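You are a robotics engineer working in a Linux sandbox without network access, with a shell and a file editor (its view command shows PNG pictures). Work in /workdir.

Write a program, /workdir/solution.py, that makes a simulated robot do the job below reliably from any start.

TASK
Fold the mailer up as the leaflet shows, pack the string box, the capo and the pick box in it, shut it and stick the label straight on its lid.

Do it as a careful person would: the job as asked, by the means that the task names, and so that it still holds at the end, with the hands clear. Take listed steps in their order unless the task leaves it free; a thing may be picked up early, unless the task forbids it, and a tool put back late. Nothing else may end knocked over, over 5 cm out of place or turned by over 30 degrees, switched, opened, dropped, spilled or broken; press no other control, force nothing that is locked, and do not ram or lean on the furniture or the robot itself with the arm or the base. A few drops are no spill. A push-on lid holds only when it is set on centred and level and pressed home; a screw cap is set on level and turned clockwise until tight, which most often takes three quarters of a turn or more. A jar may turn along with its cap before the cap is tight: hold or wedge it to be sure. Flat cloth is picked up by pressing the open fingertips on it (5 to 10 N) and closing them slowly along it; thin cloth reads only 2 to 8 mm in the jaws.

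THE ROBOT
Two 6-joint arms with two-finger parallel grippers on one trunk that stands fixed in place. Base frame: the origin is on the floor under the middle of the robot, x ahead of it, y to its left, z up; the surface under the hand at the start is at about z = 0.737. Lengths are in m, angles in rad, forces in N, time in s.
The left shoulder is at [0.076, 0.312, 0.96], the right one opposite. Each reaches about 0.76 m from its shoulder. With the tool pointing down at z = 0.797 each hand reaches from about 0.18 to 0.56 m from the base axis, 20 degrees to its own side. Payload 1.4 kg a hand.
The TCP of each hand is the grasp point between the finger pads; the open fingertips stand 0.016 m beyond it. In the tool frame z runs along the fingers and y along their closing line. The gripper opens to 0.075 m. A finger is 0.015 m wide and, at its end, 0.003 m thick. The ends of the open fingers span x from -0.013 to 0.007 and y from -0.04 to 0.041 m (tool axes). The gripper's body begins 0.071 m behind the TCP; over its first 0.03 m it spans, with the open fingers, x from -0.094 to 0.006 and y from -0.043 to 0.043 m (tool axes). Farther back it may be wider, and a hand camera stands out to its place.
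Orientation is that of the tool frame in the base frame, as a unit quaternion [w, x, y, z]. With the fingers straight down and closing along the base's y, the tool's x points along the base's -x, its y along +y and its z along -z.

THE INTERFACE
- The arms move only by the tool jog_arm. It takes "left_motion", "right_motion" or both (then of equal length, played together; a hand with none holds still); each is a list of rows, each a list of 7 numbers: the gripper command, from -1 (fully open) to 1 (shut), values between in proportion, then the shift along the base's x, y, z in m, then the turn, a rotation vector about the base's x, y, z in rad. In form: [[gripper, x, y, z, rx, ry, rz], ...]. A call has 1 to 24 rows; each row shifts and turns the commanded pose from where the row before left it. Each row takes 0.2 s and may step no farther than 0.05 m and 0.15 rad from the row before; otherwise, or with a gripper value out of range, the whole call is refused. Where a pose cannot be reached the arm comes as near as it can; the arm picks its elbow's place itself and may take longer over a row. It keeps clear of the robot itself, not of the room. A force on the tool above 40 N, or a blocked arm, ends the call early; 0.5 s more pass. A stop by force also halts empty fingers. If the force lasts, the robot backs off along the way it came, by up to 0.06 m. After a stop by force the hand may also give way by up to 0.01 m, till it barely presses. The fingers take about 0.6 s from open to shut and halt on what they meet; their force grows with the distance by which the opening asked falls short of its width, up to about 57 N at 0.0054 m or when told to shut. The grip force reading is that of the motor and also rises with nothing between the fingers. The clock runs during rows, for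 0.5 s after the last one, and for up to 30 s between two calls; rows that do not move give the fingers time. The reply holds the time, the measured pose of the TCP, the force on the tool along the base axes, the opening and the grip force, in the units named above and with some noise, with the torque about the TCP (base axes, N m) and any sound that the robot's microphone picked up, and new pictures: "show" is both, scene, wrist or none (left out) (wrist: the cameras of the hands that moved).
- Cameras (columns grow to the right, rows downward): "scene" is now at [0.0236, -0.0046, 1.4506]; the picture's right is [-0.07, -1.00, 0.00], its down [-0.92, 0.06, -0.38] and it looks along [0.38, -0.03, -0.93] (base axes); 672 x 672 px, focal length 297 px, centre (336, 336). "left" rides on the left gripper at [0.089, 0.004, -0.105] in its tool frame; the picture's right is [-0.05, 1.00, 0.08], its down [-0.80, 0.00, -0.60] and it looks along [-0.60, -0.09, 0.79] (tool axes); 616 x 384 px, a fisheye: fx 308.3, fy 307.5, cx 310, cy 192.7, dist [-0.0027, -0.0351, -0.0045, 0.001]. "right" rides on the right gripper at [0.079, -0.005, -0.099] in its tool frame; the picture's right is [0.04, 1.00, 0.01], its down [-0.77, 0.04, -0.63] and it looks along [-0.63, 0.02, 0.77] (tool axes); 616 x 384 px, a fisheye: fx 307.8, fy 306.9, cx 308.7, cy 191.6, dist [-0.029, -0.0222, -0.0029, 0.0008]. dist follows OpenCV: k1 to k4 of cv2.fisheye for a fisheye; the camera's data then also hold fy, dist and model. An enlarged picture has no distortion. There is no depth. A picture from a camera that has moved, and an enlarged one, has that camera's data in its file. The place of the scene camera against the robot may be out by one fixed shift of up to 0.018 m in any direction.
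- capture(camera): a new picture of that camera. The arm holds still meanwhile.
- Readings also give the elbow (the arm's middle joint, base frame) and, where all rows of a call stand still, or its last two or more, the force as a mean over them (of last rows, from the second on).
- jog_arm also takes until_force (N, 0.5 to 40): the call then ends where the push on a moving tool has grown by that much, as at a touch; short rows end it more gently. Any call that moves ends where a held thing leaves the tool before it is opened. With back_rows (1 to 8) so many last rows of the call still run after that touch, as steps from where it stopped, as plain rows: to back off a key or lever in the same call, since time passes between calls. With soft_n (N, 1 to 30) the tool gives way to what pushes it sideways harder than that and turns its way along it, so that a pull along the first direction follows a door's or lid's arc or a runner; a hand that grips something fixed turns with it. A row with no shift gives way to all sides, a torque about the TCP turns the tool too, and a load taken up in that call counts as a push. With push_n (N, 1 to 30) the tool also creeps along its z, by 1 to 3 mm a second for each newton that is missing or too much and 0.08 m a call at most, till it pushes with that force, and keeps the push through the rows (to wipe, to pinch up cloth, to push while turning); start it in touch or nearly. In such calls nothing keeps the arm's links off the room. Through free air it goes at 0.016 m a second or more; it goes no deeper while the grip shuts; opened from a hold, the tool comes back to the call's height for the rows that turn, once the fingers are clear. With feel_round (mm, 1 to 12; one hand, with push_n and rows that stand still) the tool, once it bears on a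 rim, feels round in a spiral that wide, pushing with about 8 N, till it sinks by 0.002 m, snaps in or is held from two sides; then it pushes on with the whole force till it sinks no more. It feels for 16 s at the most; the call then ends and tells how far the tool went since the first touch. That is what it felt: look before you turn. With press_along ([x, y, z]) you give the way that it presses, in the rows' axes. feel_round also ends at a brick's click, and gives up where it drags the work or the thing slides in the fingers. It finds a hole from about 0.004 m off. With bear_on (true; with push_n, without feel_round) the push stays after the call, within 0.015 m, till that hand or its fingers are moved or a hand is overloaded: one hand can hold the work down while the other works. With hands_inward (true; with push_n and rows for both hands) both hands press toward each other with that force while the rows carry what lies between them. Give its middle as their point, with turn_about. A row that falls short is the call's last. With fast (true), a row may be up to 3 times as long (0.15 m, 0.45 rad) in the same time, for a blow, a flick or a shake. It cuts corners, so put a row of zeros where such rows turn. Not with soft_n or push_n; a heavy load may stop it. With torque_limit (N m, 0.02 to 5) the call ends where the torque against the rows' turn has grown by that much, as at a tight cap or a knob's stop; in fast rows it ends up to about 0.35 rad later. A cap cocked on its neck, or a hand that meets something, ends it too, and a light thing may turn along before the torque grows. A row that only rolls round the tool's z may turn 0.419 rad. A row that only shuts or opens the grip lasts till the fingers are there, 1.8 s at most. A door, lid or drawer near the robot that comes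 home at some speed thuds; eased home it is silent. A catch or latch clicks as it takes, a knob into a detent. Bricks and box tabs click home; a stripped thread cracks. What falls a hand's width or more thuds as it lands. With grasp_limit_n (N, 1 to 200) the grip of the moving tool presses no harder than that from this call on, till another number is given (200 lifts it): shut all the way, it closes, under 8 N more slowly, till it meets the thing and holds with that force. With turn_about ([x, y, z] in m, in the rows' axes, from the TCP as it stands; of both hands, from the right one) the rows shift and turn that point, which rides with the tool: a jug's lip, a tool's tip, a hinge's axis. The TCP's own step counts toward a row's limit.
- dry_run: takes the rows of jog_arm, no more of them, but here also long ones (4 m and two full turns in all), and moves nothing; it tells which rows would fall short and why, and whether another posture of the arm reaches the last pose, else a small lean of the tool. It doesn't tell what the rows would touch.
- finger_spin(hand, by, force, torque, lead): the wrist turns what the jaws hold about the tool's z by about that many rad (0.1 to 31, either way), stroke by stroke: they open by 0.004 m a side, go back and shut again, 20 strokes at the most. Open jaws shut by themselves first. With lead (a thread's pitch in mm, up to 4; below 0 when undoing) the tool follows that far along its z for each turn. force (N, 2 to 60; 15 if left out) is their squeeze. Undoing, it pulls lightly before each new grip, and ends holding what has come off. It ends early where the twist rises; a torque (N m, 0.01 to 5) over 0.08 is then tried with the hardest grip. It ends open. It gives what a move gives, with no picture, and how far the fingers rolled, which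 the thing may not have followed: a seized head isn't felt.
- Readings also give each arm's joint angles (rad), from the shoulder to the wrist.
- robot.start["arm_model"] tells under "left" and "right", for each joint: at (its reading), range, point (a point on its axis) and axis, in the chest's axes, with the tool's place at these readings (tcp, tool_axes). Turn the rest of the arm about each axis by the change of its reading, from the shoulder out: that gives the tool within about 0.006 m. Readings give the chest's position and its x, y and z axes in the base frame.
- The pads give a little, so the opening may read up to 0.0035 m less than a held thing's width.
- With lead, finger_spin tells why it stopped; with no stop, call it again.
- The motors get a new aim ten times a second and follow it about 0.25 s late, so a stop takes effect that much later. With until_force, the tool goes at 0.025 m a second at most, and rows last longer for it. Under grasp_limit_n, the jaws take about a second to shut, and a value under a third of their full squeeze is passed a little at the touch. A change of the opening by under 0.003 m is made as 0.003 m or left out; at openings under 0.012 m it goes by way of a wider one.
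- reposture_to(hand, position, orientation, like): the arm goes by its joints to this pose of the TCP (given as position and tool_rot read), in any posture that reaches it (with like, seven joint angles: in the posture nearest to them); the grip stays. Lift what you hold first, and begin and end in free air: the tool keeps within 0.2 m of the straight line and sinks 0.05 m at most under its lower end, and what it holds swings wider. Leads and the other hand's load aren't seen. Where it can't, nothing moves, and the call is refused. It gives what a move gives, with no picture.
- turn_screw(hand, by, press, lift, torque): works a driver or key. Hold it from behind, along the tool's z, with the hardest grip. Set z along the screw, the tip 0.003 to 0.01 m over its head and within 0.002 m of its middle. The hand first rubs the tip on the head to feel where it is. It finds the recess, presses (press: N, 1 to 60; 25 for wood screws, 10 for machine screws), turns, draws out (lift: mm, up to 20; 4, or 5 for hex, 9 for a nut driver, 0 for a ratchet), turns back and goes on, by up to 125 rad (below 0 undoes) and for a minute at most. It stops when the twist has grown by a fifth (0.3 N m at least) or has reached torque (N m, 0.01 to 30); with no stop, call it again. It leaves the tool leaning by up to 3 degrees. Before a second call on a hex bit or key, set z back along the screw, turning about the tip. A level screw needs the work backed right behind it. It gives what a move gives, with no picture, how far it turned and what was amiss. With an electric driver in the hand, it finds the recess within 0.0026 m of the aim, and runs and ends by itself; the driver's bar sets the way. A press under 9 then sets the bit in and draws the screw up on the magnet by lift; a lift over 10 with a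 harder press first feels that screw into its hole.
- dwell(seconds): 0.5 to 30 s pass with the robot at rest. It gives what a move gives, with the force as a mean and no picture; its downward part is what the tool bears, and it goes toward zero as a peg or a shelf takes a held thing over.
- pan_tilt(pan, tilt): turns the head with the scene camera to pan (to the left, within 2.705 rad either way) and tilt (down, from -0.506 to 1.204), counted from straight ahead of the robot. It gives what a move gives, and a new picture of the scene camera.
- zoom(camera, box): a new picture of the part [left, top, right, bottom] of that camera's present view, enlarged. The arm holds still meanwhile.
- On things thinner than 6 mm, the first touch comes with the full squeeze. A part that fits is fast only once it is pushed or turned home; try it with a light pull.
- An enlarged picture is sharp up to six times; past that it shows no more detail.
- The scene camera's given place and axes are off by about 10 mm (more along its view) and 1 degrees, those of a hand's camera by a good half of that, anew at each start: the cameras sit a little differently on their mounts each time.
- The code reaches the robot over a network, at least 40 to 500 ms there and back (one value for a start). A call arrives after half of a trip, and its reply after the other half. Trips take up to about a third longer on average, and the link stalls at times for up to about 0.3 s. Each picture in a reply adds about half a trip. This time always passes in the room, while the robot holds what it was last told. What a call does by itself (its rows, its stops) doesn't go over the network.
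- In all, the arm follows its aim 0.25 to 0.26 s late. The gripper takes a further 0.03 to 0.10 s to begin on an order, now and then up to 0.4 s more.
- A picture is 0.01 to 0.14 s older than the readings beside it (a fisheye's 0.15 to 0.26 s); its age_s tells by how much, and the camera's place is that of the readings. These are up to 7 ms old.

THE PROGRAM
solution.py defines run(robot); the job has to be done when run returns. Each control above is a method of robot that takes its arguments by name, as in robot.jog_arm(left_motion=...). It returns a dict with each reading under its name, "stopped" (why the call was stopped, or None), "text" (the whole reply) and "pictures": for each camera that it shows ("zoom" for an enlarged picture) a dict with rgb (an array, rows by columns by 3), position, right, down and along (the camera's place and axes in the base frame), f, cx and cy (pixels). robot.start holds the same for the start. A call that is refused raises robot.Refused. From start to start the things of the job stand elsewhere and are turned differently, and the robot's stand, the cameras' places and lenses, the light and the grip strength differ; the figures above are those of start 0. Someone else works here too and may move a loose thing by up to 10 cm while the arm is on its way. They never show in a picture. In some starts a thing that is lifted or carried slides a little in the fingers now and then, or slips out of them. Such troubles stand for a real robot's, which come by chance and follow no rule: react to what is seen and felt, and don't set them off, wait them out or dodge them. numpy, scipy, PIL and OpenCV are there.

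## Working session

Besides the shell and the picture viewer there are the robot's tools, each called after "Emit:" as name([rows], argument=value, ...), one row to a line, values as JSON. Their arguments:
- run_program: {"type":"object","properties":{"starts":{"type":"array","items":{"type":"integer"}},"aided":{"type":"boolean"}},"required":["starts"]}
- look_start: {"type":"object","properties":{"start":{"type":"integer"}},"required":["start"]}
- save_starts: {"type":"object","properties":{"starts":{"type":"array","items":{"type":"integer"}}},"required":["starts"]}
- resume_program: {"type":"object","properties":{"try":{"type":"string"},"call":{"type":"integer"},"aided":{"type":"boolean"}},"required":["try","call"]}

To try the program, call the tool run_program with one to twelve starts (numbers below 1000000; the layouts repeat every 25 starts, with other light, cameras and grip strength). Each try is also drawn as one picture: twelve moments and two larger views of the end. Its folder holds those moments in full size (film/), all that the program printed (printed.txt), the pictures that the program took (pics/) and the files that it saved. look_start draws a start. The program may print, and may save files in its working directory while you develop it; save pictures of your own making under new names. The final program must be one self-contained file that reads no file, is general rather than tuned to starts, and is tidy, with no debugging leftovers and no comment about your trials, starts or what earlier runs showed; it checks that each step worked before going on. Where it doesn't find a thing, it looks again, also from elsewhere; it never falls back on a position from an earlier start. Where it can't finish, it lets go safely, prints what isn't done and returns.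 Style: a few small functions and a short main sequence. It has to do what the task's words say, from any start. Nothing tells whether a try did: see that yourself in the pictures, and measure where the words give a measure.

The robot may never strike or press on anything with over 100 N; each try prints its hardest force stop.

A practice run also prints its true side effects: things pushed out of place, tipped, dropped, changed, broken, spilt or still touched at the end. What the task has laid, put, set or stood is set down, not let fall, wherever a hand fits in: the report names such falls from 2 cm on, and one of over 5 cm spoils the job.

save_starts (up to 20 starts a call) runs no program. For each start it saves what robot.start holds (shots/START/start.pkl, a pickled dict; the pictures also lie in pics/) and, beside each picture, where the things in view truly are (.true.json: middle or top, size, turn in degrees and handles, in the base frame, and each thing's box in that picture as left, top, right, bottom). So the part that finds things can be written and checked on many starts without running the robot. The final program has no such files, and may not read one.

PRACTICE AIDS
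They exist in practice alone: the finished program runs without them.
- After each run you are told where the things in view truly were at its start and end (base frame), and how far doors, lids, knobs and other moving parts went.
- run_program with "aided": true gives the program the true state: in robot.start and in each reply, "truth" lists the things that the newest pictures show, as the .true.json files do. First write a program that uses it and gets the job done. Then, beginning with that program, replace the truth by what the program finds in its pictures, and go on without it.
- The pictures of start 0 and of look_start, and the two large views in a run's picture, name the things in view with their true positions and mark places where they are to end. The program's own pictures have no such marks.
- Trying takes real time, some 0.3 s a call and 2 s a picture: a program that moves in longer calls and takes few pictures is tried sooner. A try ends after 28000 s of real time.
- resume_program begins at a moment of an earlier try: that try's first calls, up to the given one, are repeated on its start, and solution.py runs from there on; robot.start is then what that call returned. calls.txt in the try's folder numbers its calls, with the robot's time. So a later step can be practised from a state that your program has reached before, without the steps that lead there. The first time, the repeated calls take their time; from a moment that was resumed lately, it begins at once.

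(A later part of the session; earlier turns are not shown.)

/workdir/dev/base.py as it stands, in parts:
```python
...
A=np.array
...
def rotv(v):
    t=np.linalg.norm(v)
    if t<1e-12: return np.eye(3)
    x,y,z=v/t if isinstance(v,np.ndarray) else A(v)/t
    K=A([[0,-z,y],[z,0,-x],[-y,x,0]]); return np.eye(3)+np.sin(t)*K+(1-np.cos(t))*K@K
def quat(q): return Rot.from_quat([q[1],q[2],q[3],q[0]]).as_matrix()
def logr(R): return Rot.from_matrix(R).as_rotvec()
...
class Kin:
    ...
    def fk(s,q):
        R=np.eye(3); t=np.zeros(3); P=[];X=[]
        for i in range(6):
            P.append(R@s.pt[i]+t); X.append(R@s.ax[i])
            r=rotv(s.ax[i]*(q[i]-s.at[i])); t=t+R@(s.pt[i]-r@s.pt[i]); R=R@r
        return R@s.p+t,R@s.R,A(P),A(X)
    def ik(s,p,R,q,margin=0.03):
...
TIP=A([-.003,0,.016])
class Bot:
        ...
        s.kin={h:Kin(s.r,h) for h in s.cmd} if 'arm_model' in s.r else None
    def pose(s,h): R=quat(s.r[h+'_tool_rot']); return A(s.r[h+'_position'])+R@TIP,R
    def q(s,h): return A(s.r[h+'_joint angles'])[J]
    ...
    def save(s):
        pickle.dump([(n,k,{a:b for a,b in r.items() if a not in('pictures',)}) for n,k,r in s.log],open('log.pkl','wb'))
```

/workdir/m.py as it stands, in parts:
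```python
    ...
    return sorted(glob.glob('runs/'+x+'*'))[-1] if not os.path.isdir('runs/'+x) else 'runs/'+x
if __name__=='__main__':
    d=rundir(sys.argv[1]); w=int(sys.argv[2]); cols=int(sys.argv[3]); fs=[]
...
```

```bash
cd /workdir; cat > dev/vis.py <<'E'
import cv2
from scipy.ndimage import map_coordinates
CARD=.0028
def mirror(half): return half+[(-u,v) for u,v in half[::-1]]
# name: parent, a point of the crease, its axis, outline (mm, flat blank; u to the right, v toward the lid)
PANELS={'floor':(None,(0,0),(1,0),mirror([(98.4,-61.4),(98.4,61.4)])),
 'front':('floor',(0,-61.4),(-1,0),mirror([(0,-106),(7.4,-109),(10.5,-116.4),(95,-116.4),(95,-61.4)])),
 'back':('floor',(0,61.4),(1,0),mirror([(95,61.4),(95,116.5)])),
 'lid':('back',(0,116.5),(1,0),mirror([(87,116.5),(87,236)])),
 'tuck':('lid',(0,236),(1,0),mirror([(82.5,236),(82.5,262),(80,273),(72,281.5),(61,284)]))}
for k,sg in(('R',1),('L',-1)):
    for n,par,u0,poly in(('fear','front',95,[(95,-64),(95,-114),(128,-111),(153,-98),(153,-67),(150,-64)]),
        ('bear','back',95,[(95,64),(150,64),(153,67),(153,98),(128,111),(95,114)]),
        ('outer','floor',98.4,[(98.4,-62),(153.4,-62),(153.4,62),(98.4,62)]),
        ('top','outer'+k,153.4,[(153.4,-58.5),(160,-58.3),(160,58.3),(153.4,58.5)]),
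        ('inner','top'+k,160,[(160,-58.3),(214,-55.5),(214,55.5),(160,58.3)]),
        ('wing','lid',87,[(87,118),(99,123),(111,134),(123,151),(133.5,170),(133.5,212),(87,228)])):
        PANELS[n+k]=(par,(sg*u0,0),(0,-sg),[(sg*u,v) for u,v in poly][::sg])
SLOTS=[[(su*u,sv*v) for u,v in((89.5,19),(89.5,45),(94,45),(94,19))][::su*sv] for su in(1,-1) for sv in(1,-1)]
def mm3(p): p=A(p,float); return np.c_[p/1000,np.full(len(p),CARD/2)]
def place_panels(ang):
    out={'floor':(np.eye(3),np.zeros(3))}
    for n,(par,pt,ax,_) in PANELS.items():
        if par:
            R,t=out[par]; r=rotv(A([*ax,0.])*ang.get(n,0)); c=mm3([pt])[0]; out[n]=(R@r,t+R@(c-r@c))
    return out
def outline(step=5):
    rows=[]
    flat=[A(p[3],np.float32) for p in PANELS.values()]
    for n,poly in[(n,p[3]) for n,p in PANELS.items()]+[('floor',s) for s in SLOTS]:
        poly=A(poly,float)
        for a,b in zip(poly,np.roll(poly,-1,0)):
            L=np.linalg.norm(b-a)
            if L<7: continue
            d=(b-a)/L; nr=A([d[1],-d[0]]); k=max(1,int((L-4)/step))
            for s in 2+(L-4)*(np.arange(k)+.5)/k:
                p=a+d*s; slot=len(poly)==4 and n=='floor' and L<30
                covered=not slot and any(cv2.pointPolygonTest(f,tuple(p+nr*4),False)>=0 for f in flat)
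                rows.append((n,p,d,nr,covered))
    return rows
class Cam:
    def __init__(s,p):
        s.p=A(p['position'],float); s.R=Rot.from_matrix(A([p['right'],p['down'],p['along']]).T).as_matrix()
        s.f=A([p['f'],p.get('fy',p['f'])]); s.c=A([p['cx'],p['cy']])-.5; s.k=p.get('dist'); s.rgb=p['rgb']
    def px(s,d):
        xy=d[...,:2]
        if s.k is None: return s.c+s.f*xy/d[...,2:]
        r=np.linalg.norm(xy,axis=-1,keepdims=True)+1e-12; t=np.arctan2(r,d[...,2:])
        return s.c+s.f*xy/r*t*np.polyval([*s.k[::-1],1],t*t)
    def project(s,X): return s.px((X-s.p)@s.R)
    def ray(s,uv):
        xy=(A(uv,float)-s.c)/s.f
        if s.k is None: return np.concatenate([xy,np.ones_like(xy[...,:1])],-1)@s.R.T
        r=np.linalg.norm(xy,axis=-1,keepdims=True)+1e-12; t=r.copy()
        for _ in range(8): t=r/np.polyval([*s.k[::-1],1],t*t)
        return np.concatenate([xy/r*np.sin(t),np.cos(t)],-1)@s.R.T
def sample(im,uv): return map_coordinates(im,[uv[...,1],uv[...,0]],order=1,mode='nearest')
def brownness(rgb):
    f=cv2.GaussianBlur(rgb.astype(np.float32),(0,0),.7)+8
    return np.log(f[...,0]/f[...,2])
E
cat > dev/cal1.py <<'E'
import sys,glob; sys.path.insert(0,'dev')
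exec(open('dev/base.py').read()); exec(open('dev/vis.py').read())
from PIL import Image
def loadpic(f):
    p=json.load(open(f[:-4]+'.json')); p['rgb']=A(Image.open(f).convert('RGB')); return p
O=[o for o in outline() if not o[4]]
P0=mm3([o[1] for o in O]); N0=np.c_[A([o[3] for o in O]),np.zeros(len(O))]; D0=np.c_[A([o[2] for o in O]),np.zeros(len(O))]
def fit(cam,C,M):
    X=(P0+[0,0,CARD/2])@M.T+C; D=D0@M.T; N=N0@M.T
    br=brownness(cam.rgb); H,W=br.shape; R0,p0=cam.R.copy(),cam.p.copy()
    dark=cv2.GaussianBlur(cam.rgb.astype(np.float32).max(2),(0,0),1)
    def geom():
        uv=cam.project(X); t=cam.project(X+D*1e-3)-uv; t/=np.linalg.norm(t,axis=1,keepdims=True); n=np.c_[t[:,1],-t[:,0]]
        n*=np.sign(((cam.project(X+N*1e-3)-uv)*n).sum(1))[:,None]
        d=(X-cam.p)@cam.R; ok=(uv>4).all(1)&(uv<[W-5,H-5]).all(1)
        if cam.k is not None: ok&=np.linalg.norm(uv-cam.c,axis=1)<290
        return uv,n,ok
    uv,n,ok=geom(); bl=cv2.GaussianBlur(br,(0,0),2)
    best=[]
    for rz in np.radians(np.arange(-6,7,2)):
        cam.R=R0@rotv([0,0,rz]); uv,n,ok=geom(); uv=uv[ok];n=n[ok]
        g=np.stack(np.meshgrid(np.arange(-48,49,3),np.arange(-48,49,3)),-1).reshape(-1,1,2)
        sc=np.clip(sample(bl,uv+g-n*4)-sample(bl,uv+g+n*4),-.1,.35).mean(1); i=sc.argmax(); best.append((sc[i],rz,g[i,0]))
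    sc,rz,g=max(best,key=lambda x:x[0]); cam.R=R0@rotv([0,0,rz])@rotv([g[1]/cam.f[0],-g[0]/cam.f[0],0])
    for rng in(14,10,7,5,3,3,2):
        uv,n,ok=geom(); s=np.arange(-rng,rng+.1,.25)
        prof=lambda o:sample(br,uv[:,None]+n[:,None]*(s+o)[None,:,None])
        st=prof(-1)-prof(1); i=st.argmax(1); k=st.max(1); ok&=(k>.1)&(i>0)&(i<len(s)-1); tgt=uv+n*s[i][:,None]
        for it in range(4):
            d=(X-cam.p)@cam.R; r=((cam.px(d)-tgt)*n).sum(1)
            Jm=np.stack([((cam.px(d+e*1e-5)-cam.px(d))*n).sum(1)/1e-5 for e in[*np.eye(3),*[np.cross(a,d) for a in np.eye(3)]]],1)
            w=ok/(1+(r/(rng/4))**2)**2
            dx=np.linalg.solve((Jm.T*w)@Jm+np.diag([1/.02**2]*3+[1/.1**2]*3),-(Jm.T*w)@r)
            cam.p=cam.p-cam.R@dx[:3]; cam.R=cam.R@rotv(-dx[3:])
    good=ok&(abs(r)<1.5)
    return dict(X=X[good],tgt=tgt[good],n=n[good],idx=np.where(good)[0],r=r[good],frac=good.sum()/max(1,geom()[2].sum()),p=cam.p,R=cam.R,p0=p0,R0=R0,uv=uv,good=good)
if __name__=='__main__':
  for d in sys.argv[1:]:
    log=pickle.load(open(d+'/log.pkl','rb')); T=log[0][2]['truth']; m=[t for t in T if t['name']=='mailer'][0]
    M=rotv([0,0,np.radians(m['yaw'])]); C=A(m['centre'])-[0,0,CARD/2]; out=[]
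    reads=[r for n,k,r in log if k.get('show')=='wrist']
    fs=[f for f in sorted(glob.glob(d+'/pics/*.png')) if ('left' in f or 'right' in f) and '000_' not in f]
    for f,r in zip(fs,reads):
        cam=Cam(loadpic(f)); o=fit(cam,C,M); h='left' if 'left' in f else 'right'
        im=cam.rgb.copy()
        for q,g in zip(o['uv'],o['good']): cv2.circle(im,(int(round(q[0])),int(round(q[1]))),1,(0,255,0) if g else (255,0,0),-1)
        Image.fromarray(im).save(f.replace('pics/','fit_')); cam.rgb=None
        o.update(h=h,read=r,cam=cam.__dict__,f=f); out.append(o)
        Rt=quat(r[h+'_tool_rot']); tip=A(r[h+'_position'])+Rt@TIP; dR=o['R']@o['R0'].T
        print(f[-13:],len(o['r']),'%.2f %.2f'%(o['frac'],o['r'].std()),np.round((o['p']+dR@(tip-o['p0'])-tip)*1000,1),np.round(np.degrees(logr(dR)),1))
    pickle.dump((out,C,M,log[0][2]),open(d+'/fits.pkl','wb'))
E
python3 dev/cal1.py runs/010_start7 runs/010_start12 > /tmp/o.txt; head -36 /tmp/o.txt; python3 m.py 010_start7 440 3 './fit_00[4-9]*' './fit_04*'
```

```text
/004_left.png 187 0.74 0.45 [  4.2 -10.3  -3.6] [ 1.8 -0.5 -0.7]
/005_left.png 131 0.64 0.51 [ 0.4 -4.3 -7.9] [ 1.9  0.  -1.6]
/007_left.png 153 0.77 0.42 [ 5.3 -7.2 -6.3] [ 1.7 -0.6 -1.3]
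/009_left.png 203 0.71 0.63 [-6.4 -8.5 -6.2] [ 1.4 -0.8 -1.3]
/011_left.png 165 0.58 0.42 [ -2.7  -4.5 -10.4] [ 1.7 -0.4 -1.3]
/012_left.png 151 0.72 0.49 [-12.   -4.8  -7. ] [ 0.2 -1.8 -0.4]
/014_left.png 156 0.61 0.50 [-8.  -3.5 -8.5] [ 1.  -0.8 -1. ]
/016_left.png 166 0.75 0.50 [ 4.8 -4.4 -6. ] [ 1.4  0.4 -1.7]
/017_left.png 144 0.56 0.51 [  2.9 -11.8  -5.2] [ 0.8 -0.9 -1.5]
/020_left.png 180 0.72 0.61 [11.3 -0.4 -5.7] [ 1.8  0.3 -1.4]
/021_left.png 142 0.74 0.47 [-3.7 -7.3 -7.2] [ 0.7 -1.7 -0.5]
/023_left.png 167 0.61 0.56 [-5.2 -4.1 -8. ] [ 1.7 -1.  -1. ]
/025_left.png 160 0.59 0.69 [-2.3 -5.4 -8.2] [ 1.3 -0.  -1.4]
/026_left.png 168 0.75 0.57 [ 7.9  2.9 -9.5] [ 1.3  0.1 -1.5]
/028_left.png 165 0.61 0.55 [ 6.3 -0.6 -7.9] [ 1.   0.2 -1.5]
/030_left.png 160 0.58 0.48 [  5.3  -5.2 -10.3] [ 2.  -0.1 -1.1]
/032_left.png 123 0.57 0.42 [ -2.   -0.8 -10.9] [ 1.4 -0.6 -1.4]
/033_left.png 167 0.60 0.49 [ 0.8 -7.4 -8.8] [ 2.1 -0.2 -1.3]
037_right.png 151 0.78 0.50 [ 0.1 -5.1  0.5] [ 0.3  1.2 -2.8]
039_right.png 175 0.71 0.40 [-4.5 -9.5 -3.1] [ 0.8  1.8 -2.1]
041_right.png 186 0.63 0.47 [-1.6 -4.2 -2.9] [ 1.2  1.3 -1.9]
043_right.png 138 0.76 0.50 [-1.8 -2.8  2.2] [-0.2  1.5 -2.8]
045_right.png 213 0.72 0.57 [ 0.4 -5.8  1.9] [-0.3  1.4 -3. ]
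046_right.png 194 0.66 0.56 [-3.  -5.4  2.6] [-0.4  1.5 -2.9]
049_right.png 210 0.71 0.59 [ 3.8 -5.2  3.4] [-0.4  1.6 -3.1]
051_right.png 188 0.80 0.48 [-4.6 -6.2 -0.3] [ 0.3  2.1 -2.3]
052_right.png 181 0.65 0.46 [-3.2 -7.7  1.8] [-0.3  0.8 -3.2]
055_right.png 159 0.77 0.52 [-5.2 -4.2  0.2] [ 0.1  1.3 -2.8]
056_right.png 123 0.75 0.38 [-3.2 -6.2  2.3] [ 0.6  2.2 -2.2]
058_right.png 198 0.70 0.58 [-3.1 -7.1  1.2] [-0.  1. -3.]
060_right.png 195 0.66 0.60 [-1.4 -5.4  1.3] [ 0.3  1.2 -2.8]
062_right.png 140 0.74 0.47 [-3.2 -0.7  2.8] [-0.2  1.1 -3.1]
063_right.png 184 0.75 0.54 [ 1.9 -3.9  3.5] [-0.3  2.1 -2.8]
065_right.png 131 0.57 0.40 [-2.9 -6.6  0.8] [-0.2  2.3 -2.5]
067_right.png 209 0.71 0.60 [ 3.3 -5.6  3. ] [ 0.2  2.1 -2.7]
068_right.png 195 0.82 0.47 [-3.8 -6.1 -0.3] [ 0.5  2.2 -2.4]
runs/010_start7 9 (1320, 822)
```

View /tmp/a.png

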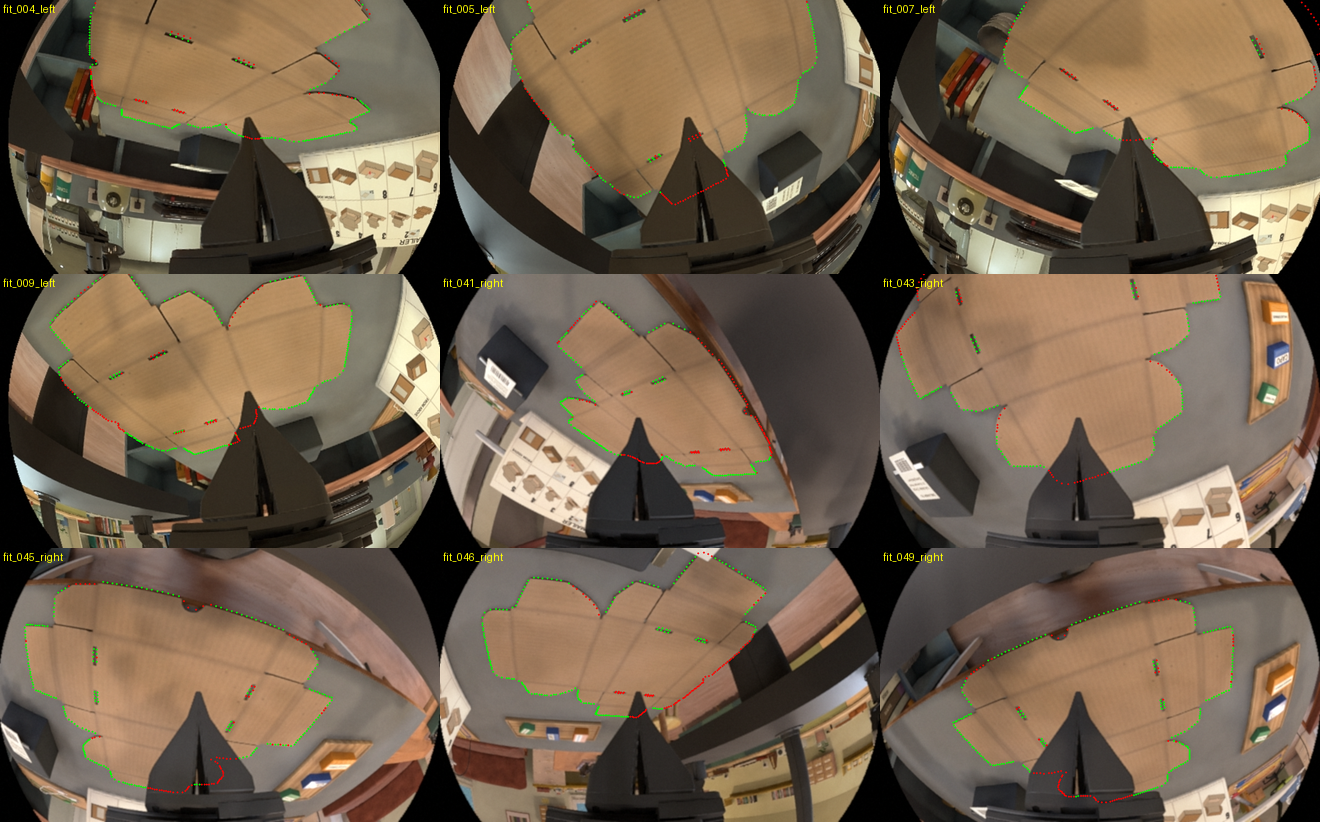

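```bash
cd /workdir; cat > dev/cal2.py <<'E'
import sys,glob
exec(open('dev/base.py').read()); exec(open('dev/vis.py').read())
from scipy.optimize import least_squares
def grav(P,X,p,R):
    # rough link masses at joint points
    pts=[(P[1]+P[2])/2,(P[2]+P[3])/2,(P[3]+P[4])/2,(P[4]+P[5])/2,p+R@[-.04,0,-.1]]; ms=[1.47,.98,.46,.4,.75]; tau=np.zeros(6)
    for j in range(1,6):
        for k in range(j-1,5): tau[j]+=X[j]@np.cross(pts[k]-P[j],[0,0,-9.81*ms[k]])
    return tau
for d in sys.argv[1:]:
  out,C,M,start=pickle.load(open(d+'/fits.pkl','rb')); kin={h:Kin(start,h) for h in('left','right')}
  prev={h:None for h in kin}
  for o in out:
    h=o['h']; r=o['read']; q=A(r[h+'_joint angles'])[J]; p,R,P,X=kin[h].fk(q); o.update(q=q,P=P,Xa=X,tau=grav(P,X,p,R),tp=A(r[h+'_position']),tR=quat(r[h+'_tool_rot']))
    o['fkerr']=np.linalg.norm(p-o['tp']); o['dir']=np.sign(q-prev[h]) if prev[h] is not None else 0*q; prev[h]=q
    c=Cam.__new__(Cam); c.__dict__=o['cam']; o['c']=c
  print('fk err',max(o['fkerr'] for o in out))
  for name,use in dict(off=[0,1],grav=[0,1,2],back=[0,1,3],gb=[0,1,2,3],gbs=[0,1,2,3,4],gbsl=[0,1,2,3,4,5],gain=[0,1,2,3,6],base=[0,1,2,3,7]).items():
    sig=np.zeros((8,6)); S=[[.03]*6,[.005]*3+[.01]*3,[.003]*3+[.02]*3,[.005]*6,[.01]*6,[.02]*6,[.02]*6,[.005]*3+[.01]*3]
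    for u in use: sig[u]=S[u]
    idx=np.where(sig.ravel()>0)[0]; n=len(idx)
    def par(x,h):
        v=np.zeros(48); v[idx]=x[4+n*(h=='right'):][:n]; return v.reshape(8,6)*sig
    def model(x,o):
        v=par(x,o['h']); dq=v[0]+v[2]*o['tau']+v[3]*o['dir']+v[4]*np.tanh(o['tau']/.05)+v[6]*(o['q']-out[0]['q']*0)
        R=np.eye(3);t=np.zeros(3)
        R=rotv(v[7,3:]); t=v[7,:3]+o['P'][0]-R@o['P'][0]
        for j in range(6):
            r=rotv(o['Xa'][j]*dq[j]); t=t+R@(o['P'][j]-r@o['P'][j]); R=R@r
        cp=R@(o['p0']+o['tR']@v[1,:3])+t; cR=R@o['R0']@rotv(v[1,3:])
        B=rotv([0,0,x[3]*.01]); return B.T@(cp-C-x[:3]*.001)+C,B.T@cR,v[5]
    def res(x):
        rs=[]
        for o in out:
            cp,cR,l=model(x,o); c=o['c']; uv=c.px((o['X'][::2]-cp)@cR); uv=c.c+(uv-c.c)*(1+l[0])+l[1:3]*100
            rs.append(((uv-o['tgt'][::2])*o['n'][::2]).sum(1)/3)
        return np.concatenate(rs+[x])
    f=least_squares(res,np.zeros(4+2*n),max_nfev=8); E={'left':[],'right':[]}
    for o in out:
        cp,cR,l=model(f.x,o); tl=(o['tp']+o['tR']@TIP-o['p0'])@o['R0']; E[o['h']].append((cp+cR@tl-o['p']-o['R']@tl)*1000)
    print(name,'px %.2f'%(f.fun[:-len(f.x)].std()*3),*[np.round(np.std(E[h],0),2) for h in E],np.round(f.x[:4],1))
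    if name in('off','gbsl'):
        for h in E:
            v=par(f.x,h); print('   ',h,'dq',np.round(np.degrees(v[0]),1),'cam',np.round(v[1,:3]*1000,1),np.round(np.degrees(v[1,3:]),1))
            if name!='off': print('      ',np.round(np.degrees(v[2]),2),np.round(np.degrees(v[3]),2),np.round(np.degrees(v[4]),2),v[5,:3])
E
time python3 dev/cal2.py runs/010_start7 runs/010_start12
```

```text
fk err 0.0010221740769504463
off px 1.13 [1.99 1.35 1.46] [1.82 1.44 0.97] [-2.9  2.6  2.2 -0.7]
    left dq [-0.   0.3 -0.2  0.9  0.6 -2. ] cam [-7.7 -4.7  4.3] [0.4 0.1 0.3]
    right dq [-0.5  0.6 -0.3  1.  -0.8  2.7] cam [ 0.3  2.4 -6.7] [-0.2 -0.4  0.1]
grav px 0.96 [1.8  1.22 1.55] [1.55 0.9  0.92] [-4.4  1.6  2.1 -0.9]
back px 0.96 [1.94 1.25 1.44] [1.29 1.27 0.98] [-1.6  2.5  3.1 -0.3]
gb px 0.85 [1.81 1.19 1.56] [1.18 0.92 0.92] [-2.1  1.5  1.6 -0.6]
gbs px 0.82 [1.75 1.16 1.54] [1.13 0.86 0.92] [-2.2  1.5  1.9 -0.6]
gbsl px 0.80 [1.91 1.27 1.52] [1.3  1.04 0.86] [-2.2  1.4  2.  -0.6]
    left dq [ 0.1 -0.  -0.9  0.5  0.6 -1.7] cam [-7.5 -4.   5.2] [0.4 0.1 0.4]
       [-0.   -0.    0.19  0.34  0.17 -0.05] [-0.14  0.04  0.05  0.03 -0.16 -0.08] [ 0.   -0.   -0.1   0.16  0.05 -0.24] [0.0029 0.0084 0.0089]
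    right dq [-0.7 -1.  -0.1  0.9 -0.8  2.3] cam [-0.1  3.1 -2.7] [-0.3 -0.1  0.1]
       [-0.    0.08  0.06  0.53  1.04 -0.08] [-0.15 -0.02 -0.04 -0.08  0.04 -0.01] [ 0.   -0.11 -0.01  0.18  0.08 -0.41] [0.0016 0.0131 0.0171]
gain px 0.82 [1.75 1.14 1.5 ] [1.   0.9  0.82] [-2.6  0.8  1.  -0.7]
base px 0.79 [1.88 1.09 1.43] [1.06 0.9  0.93] [-0.3  0.2  0.4 -0.4]
fk err 0.0008668300797423389
off px 1.03 [1.38 1.08 0.92] [1.25 1.75 1.09] [-0.5 -1.3  1.7 -2.7]
    left dq [ 1.6  0.  -0.1 -0.9  2.3 -3.4] cam [ 7.2 -3.9 -3.3] [ 0.4 -0.1  0.6]
    right dq [-1.   0.4 -0.2  0.8 -0.4  2. ] cam [ 2.1  0.6 -3.3] [-0.2 -0.5 -0.3]
grav px 0.88 [1.28 0.82 0.88] [1.07 1.37 1.  ] [-1.2  0.3  1.3 -2.4]
back px 0.90 [1.43 0.96 0.89] [0.92 1.54 1.  ] [ 0.6 -0.2  1.4 -2.4]
gb px 0.77 [1.3  0.76 0.85] [0.82 1.13 0.97] [ 0.1  0.8  0.8 -2.1]
gbs px 0.76 [1.32 0.74 0.84] [0.83 1.1  0.97] [ 0.1  0.8  0.8 -2.1]
gbsl px 0.74 [1.3  1.19 0.95] [1.12 1.2  1.02] [ 0.   0.8  0.9 -2.1]
    left dq [ 1.4 -1.2  0.2 -1.3  2.3 -3.2] cam [ 6.6 -3.4  0.1] [0.2 0.1 0.7]
       [-0.    0.07  0.08  0.58  0.54 -0.01] [-0.08 -0.04 -0.03  0.01 -0.08  0.  ] [-0.   -0.14  0.02  0.07  0.07 -0.04] [-0.0028  0.0108  0.0095]
    right dq [-0.8 -0.3 -0.3  0.2 -0.2  1.7] cam [ 1.2  1.  -0.4] [-0.4 -0.4 -0.1]
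       [ 0.    0.03  0.06  0.58 -0.06 -0.06] [-0.15 -0.02  0.    0.   -0.06  0.02] [ 0.   -0.03 -0.04  0.3   0.07 -0.28] [0.002  0.0094 0.0212]
gain px 0.74 [1.13 0.75 0.84] [0.81 1.16 0.95] [ 0.4  0.7  0.4 -2. ]
base px 0.68 [1.2  0.71 0.83] [0.88 1.14 0.95] [-0.   0.2  0.2 -1.2]
real	0m33.010s
user	0m42.656s
sys	0m0.109s
```

```bash
cd /workdir; cat > dev/cal3.py <<'E'
import sys,glob
exec(open('dev/cal1.py').read().split("if __name__")[0])
from scipy.sparse import lil_matrix
from scipy.sparse.linalg import lsqr
outs=[]
for d in sys.argv[1:]:
    out,C,M,start=pickle.load(open(d+'/fits.pkl','rb'))
    for o in out: o['M']=M; outs.append(o)
# symmetric groups
key={}; gid=[]
for o in O:
    k=(round(abs(o[1][0]),0),round(o[1][1],0),round(abs(o[3][0]),1),round(o[3][1],1)); gid.append(key.setdefault(k,len(key)))
gid=A(gid); G=len(key); rows=[];rhs=[]
nv=6*len(outs)+G+2; Am=np.zeros((sum(len(o['r']) for o in outs),nv)); b=[];k=0
for i,o in enumerate(outs):
    c=Cam.__new__(Cam); c.__dict__=o['cam']; d=(o['X']-c.p)@c.R; n=o['n']; base=c.px(d); m=len(d)
    f=lambda e:((c.px(d+e*1e-5)-base)*n).sum(1)/1e-5
    Am[k:k+m,6*i:6*i+6]=np.stack([f(e) for e in[*np.eye(3),*[np.cross(a,d) for a in np.eye(3)]]],1)
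    Am[np.arange(k,k+m),6*len(outs)+gid[o['idx']]]=f((N0[o['idx']]@o['M'].T)@c.R)*1e-3
    th=f(A([0,0,-1.])@c.R)*1e-3; Am[k:k+m,-1]=np.maximum(th,0); Am[k:k+m,-2]=1
    b.append(((o['tgt']-base)*n).sum(1)); k+=m
b=np.concatenate(b); reg=np.zeros(nv); reg[6*len(outs):-2]=1; x=np.linalg.solve(Am.T@Am+np.diag(reg*3),Am.T@b)
print('rms',b.std(),(b-Am@x).std(),'bias px, thickness mm',x[-2:])
last=None;line=''
for k,g in key.items():
    o=O[list(gid).index(g)]; kk=(o[0],k[2],k[3])
    if kk!=last: print(line); line=f'{o[0]} n={np.round(o[3],1)} from {np.round(o[1])}: '; last=kk
    line+='%.1f '%x[6*len(outs)+g]
print(line)
E
python3 dev/cal3.py runs/010_start7 runs/010_start12
```

```text
rms 0.525575936651495 0.3430743156126651 bias px, thickness mm [0.2257 1.4311]

front n=[-0.4 -0.9] from [   4. -108.]: -0.5 
front n=[-0.9 -0.4] from [   9. -113.]: -0.4 
front n=[ 0. -1.] from [  15. -116.]: 0.1 0.1 0.1 0.1 0.1 0.2 0.1 0.1 0.1 0.1 0.1 0.1 0.1 0.1 0.1 0.1 
lid n=[ 1. -0.] from [ 87. 231.]: 0.2 
tuck n=[ 1. -0.] from [ 82. 241.]: -0.1 -0.1 -0.2 -0.2 
tuck n=[1.  0.2] from [ 81. 268.]: -0.1 
tuck n=[0.7 0.7] from [ 76. 277.]: -0.3 
tuck n=[0.2 1. ] from [ 66. 283.]: 0.1 
tuck n=[0. 1.] from [ 56. 284.]: 0.1 0.1 0.2 0.2 0.1 0.2 0.2 0.1 0.1 0.1 0.3 0.0 
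fearR n=[ 0.1 -1. ] from [ 100. -114.]: 0.5 0.6 0.8 0.9 0.9 
fearR n=[ 0.5 -0.9] from [ 132. -109.]: 0.5 0.4 0.3 0.1 
fearR n=[ 1. -0.] from [153. -93.]: -0.7 -0.7 -0.7 -0.7 -0.7 
bearR n=[ 1. -0.] from [153.  72.]: -0.9 -0.8 -0.8 -0.8 -0.8 
bearR n=[0.5 0.9] from [149. 100.]: -0.2 0.0 0.2 0.2 
bearR n=[0.1 1. ] from [123. 111.]: 0.6 0.6 0.5 0.3 0.1 
innerR n=[ 0.1 -1. ] from [164. -58.]: 0.3 0.4 0.3 0.4 0.3 0.3 0.2 0.2 0.2 0.1 
innerR n=[ 1. -0.] from [214. -51.]: -1.0 -0.8 0.5 0.5 0.5 0.6 -0.1 -0.9 -1.0 -1.0 -1.0 -1.0 -1.0 -1.0 -0.0 0.7 0.7 0.7 0.7 -0.9 -1.1 
innerR n=[0.1 1. ] from [210.  56.]: -0.1 0.1 0.2 0.2 0.2 0.2 0.2 0.1 0.2 0.1 
wingR n=[ 0.4 -0.9] from [ 93. 120.]: 0.2 
wingR n=[ 0.7 -0.7] from [103. 126.]: 0.7 0.7 
wingR n=[ 0.8 -0.6] from [114. 138.]: 0.7 0.7 0.4 
wingR n=[ 0.9 -0.5] from [125. 155.]: 0.4 0.2 -0.1 
wingR n=[ 1. -0.] from [134. 175.]: -0.7 -0.7 -0.6 -0.5 -0.6 -0.6 -0.7 
wingR n=[0.3 0.9] from [129. 213.]: 0.6 0.6 0.6 0.6 0.7 0.8 0.7 0.7 0.6 
floor n=[ 1. -0.] from [90. 24.]: -0.2 -0.2 -0.2 -0.1 0.1 0.2 0.1 0.2 0.3 0.2 0.2 0.1 -0.1 -0.1 -0.1 -0.0 
```

```bash
cd /workdir; cat > dev/fr.py <<'E'
import sys
exec(open('dev/base.py').read())
for d in sys.argv[1:]:
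    log=pickle.load(open(d+'/log.pkl','rb')); st=log[0][2]
    for h in('left','right'):
        k=Kin(st,h); p=A(st[h+'_position']); R=quat(st[h+'_tool_rot']); q=A(st[h+'_joint angles'])[J]; E=[];D=[];Q=[]
        for n,a,r in log:
            if n=='jog_arm' and h+'_motion' in a:
                qs=[q]
                for row in a[h+'_motion']:
                    p=p+row[1:4]; R=rotv(A(row[4:]))@R; q,e=k.ik(p,R,q,0); 
                    if np.abs(row[1:]).max()>0: qs.append(q)
                if a.get('show') and len(qs)>2:
                    qm,_=k.ik(A(r[h+'_position']),quat(r[h+'_tool_rot']),q,0); E.append(qm-q); D.append(qs[-1]-qs[-2]); Q.append(q)
        E=A(E)*1000;D=A(D)
        out=[]
        for j in range(6):
            Am=np.c_[np.ones(len(E)),np.sign(D[:,j])]; x=np.linalg.lstsq(Am,E[:,j],rcond=None)[0]; out.append('%.1f %.1f (%.1f)'%(*x,(E[:,j]-Am@x).std()))
        print(h,' | '.join(out))
E
python3 dev/fr.py runs/010_start7 runs/010_start12
```

```text
left -0.4 -1.6 (3.2) | 1.3 -5.4 (3.9) | 4.1 -3.0 (4.3) | -5.3 -2.6 (3.7) | -0.0 -2.4 (1.7) | -1.9 -2.2 (3.9)
right 3.3 -1.5 (2.0) | -1.3 -5.5 (3.8) | 4.1 -4.9 (7.5) | -3.0 -2.2 (5.4) | 1.4 -1.4 (3.4) | 2.7 -3.4 (2.9)
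left -1.1 -2.3 (2.3) | 2.1 -5.1 (3.3) | -0.9 -0.7 (6.5) | 1.6 -0.7 (7.2) | -1.8 -2.9 (2.8) | -2.1 -2.3 (4.0)
right 0.6 -2.4 (1.7) | 3.0 -0.6 (8.7) | -5.6 6.2 (15.9) | 2.0 3.4 (7.6) | -0.0 -3.1 (2.8) | -0.8 -1.1 (3.4)
```

```bash
cd /workdir; cat > dev/tips.py <<'E'
exec(open('dev/cal1.py').read().split("if __name__")[0])
ims=[]
for d in['runs/010_start7','runs/010_start12']:
    out,C,M,start=pickle.load(open(d+'/fits.pkl','rb'))
    for o in out:
        r=o['read'];h=o['h']; g=r[h+'_finger_gap']
        if g>.07 or o is out[0] or o is out[20]:
            cam=Cam(loadpic(o['f'])); R=quat(r[h+'_tool_rot']); p=A(r[h+'_position'])
            for sy in((-1,1) if g>.01 else (1,)):
                uv=cam.project(p+R@[.004,sy*(g/2+.001),.016]); u,v=uv.round().astype(int)
                im=cv2.resize(cam.rgb[v-25:v+35,u-30:u+30],(240,240),interpolation=cv2.INTER_CUBIC); cv2.circle(im,(122,102),2,(0,255,0),-1); ims.append(im)
Image.fromarray(np.vstack([np.hstack(ims[:6]),np.hstack(ims[6:12])])).save('/tmp/a.png')
E
python3 dev/tips.py
```

```text
(no output)
```

View /tmp/a.png

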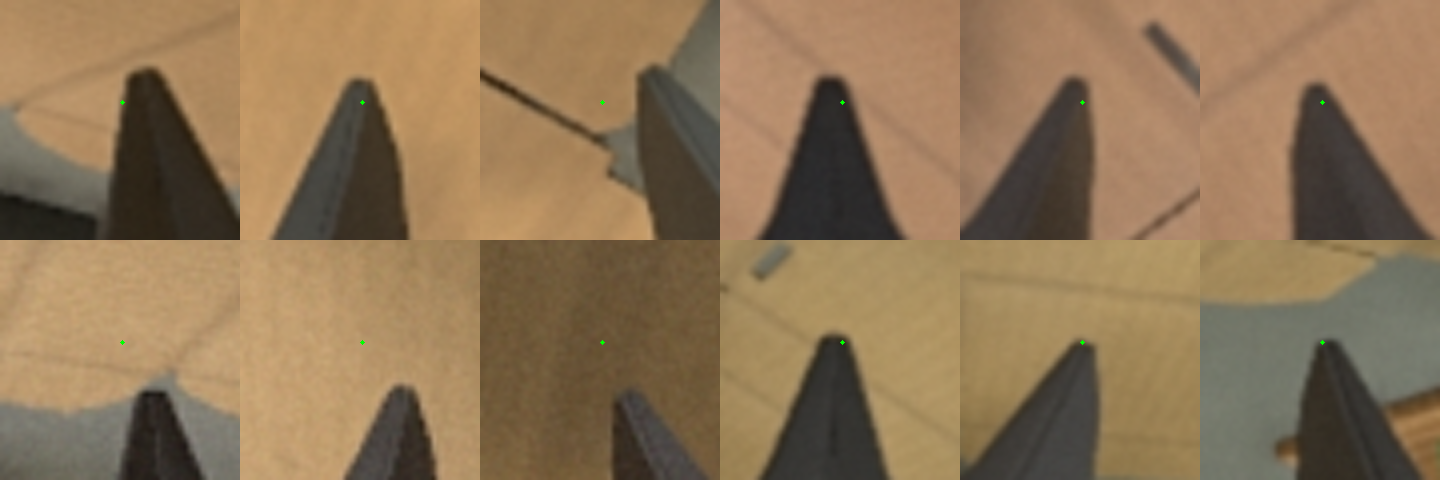

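```bash
cd /workdir; ls . dev runs; cat dev/vis.py | head -5
```

```text
.:
dev
m.py
mont.py
pics
runs
shots
solution.py
start0

dev:
base.py
cal1.py
cal2.py
cal3.py
e1.py
e2.py
e3.py
fr.py
mock.py
rect.py
tips.py
vis.py

runs:
002_start1
004_start0
005_start0
006_start1
006_start10
006_start11
006_start12
006_start2
006_start3
006_start4
006_start5
006_start6
006_start7
006_start8
006_start9
007_start7
008_start7
009_start12
009_start17
009_start7
010_start12
010_start7
import cv2
from scipy.ndimage import map_coordinates
CARD=.0028
def mirror(half): return half+[(-u,v) for u,v in half[::-1]]
# name: parent, a point of the crease, its axis, outline (mm, flat blank; u to the right, v toward the lid)
```

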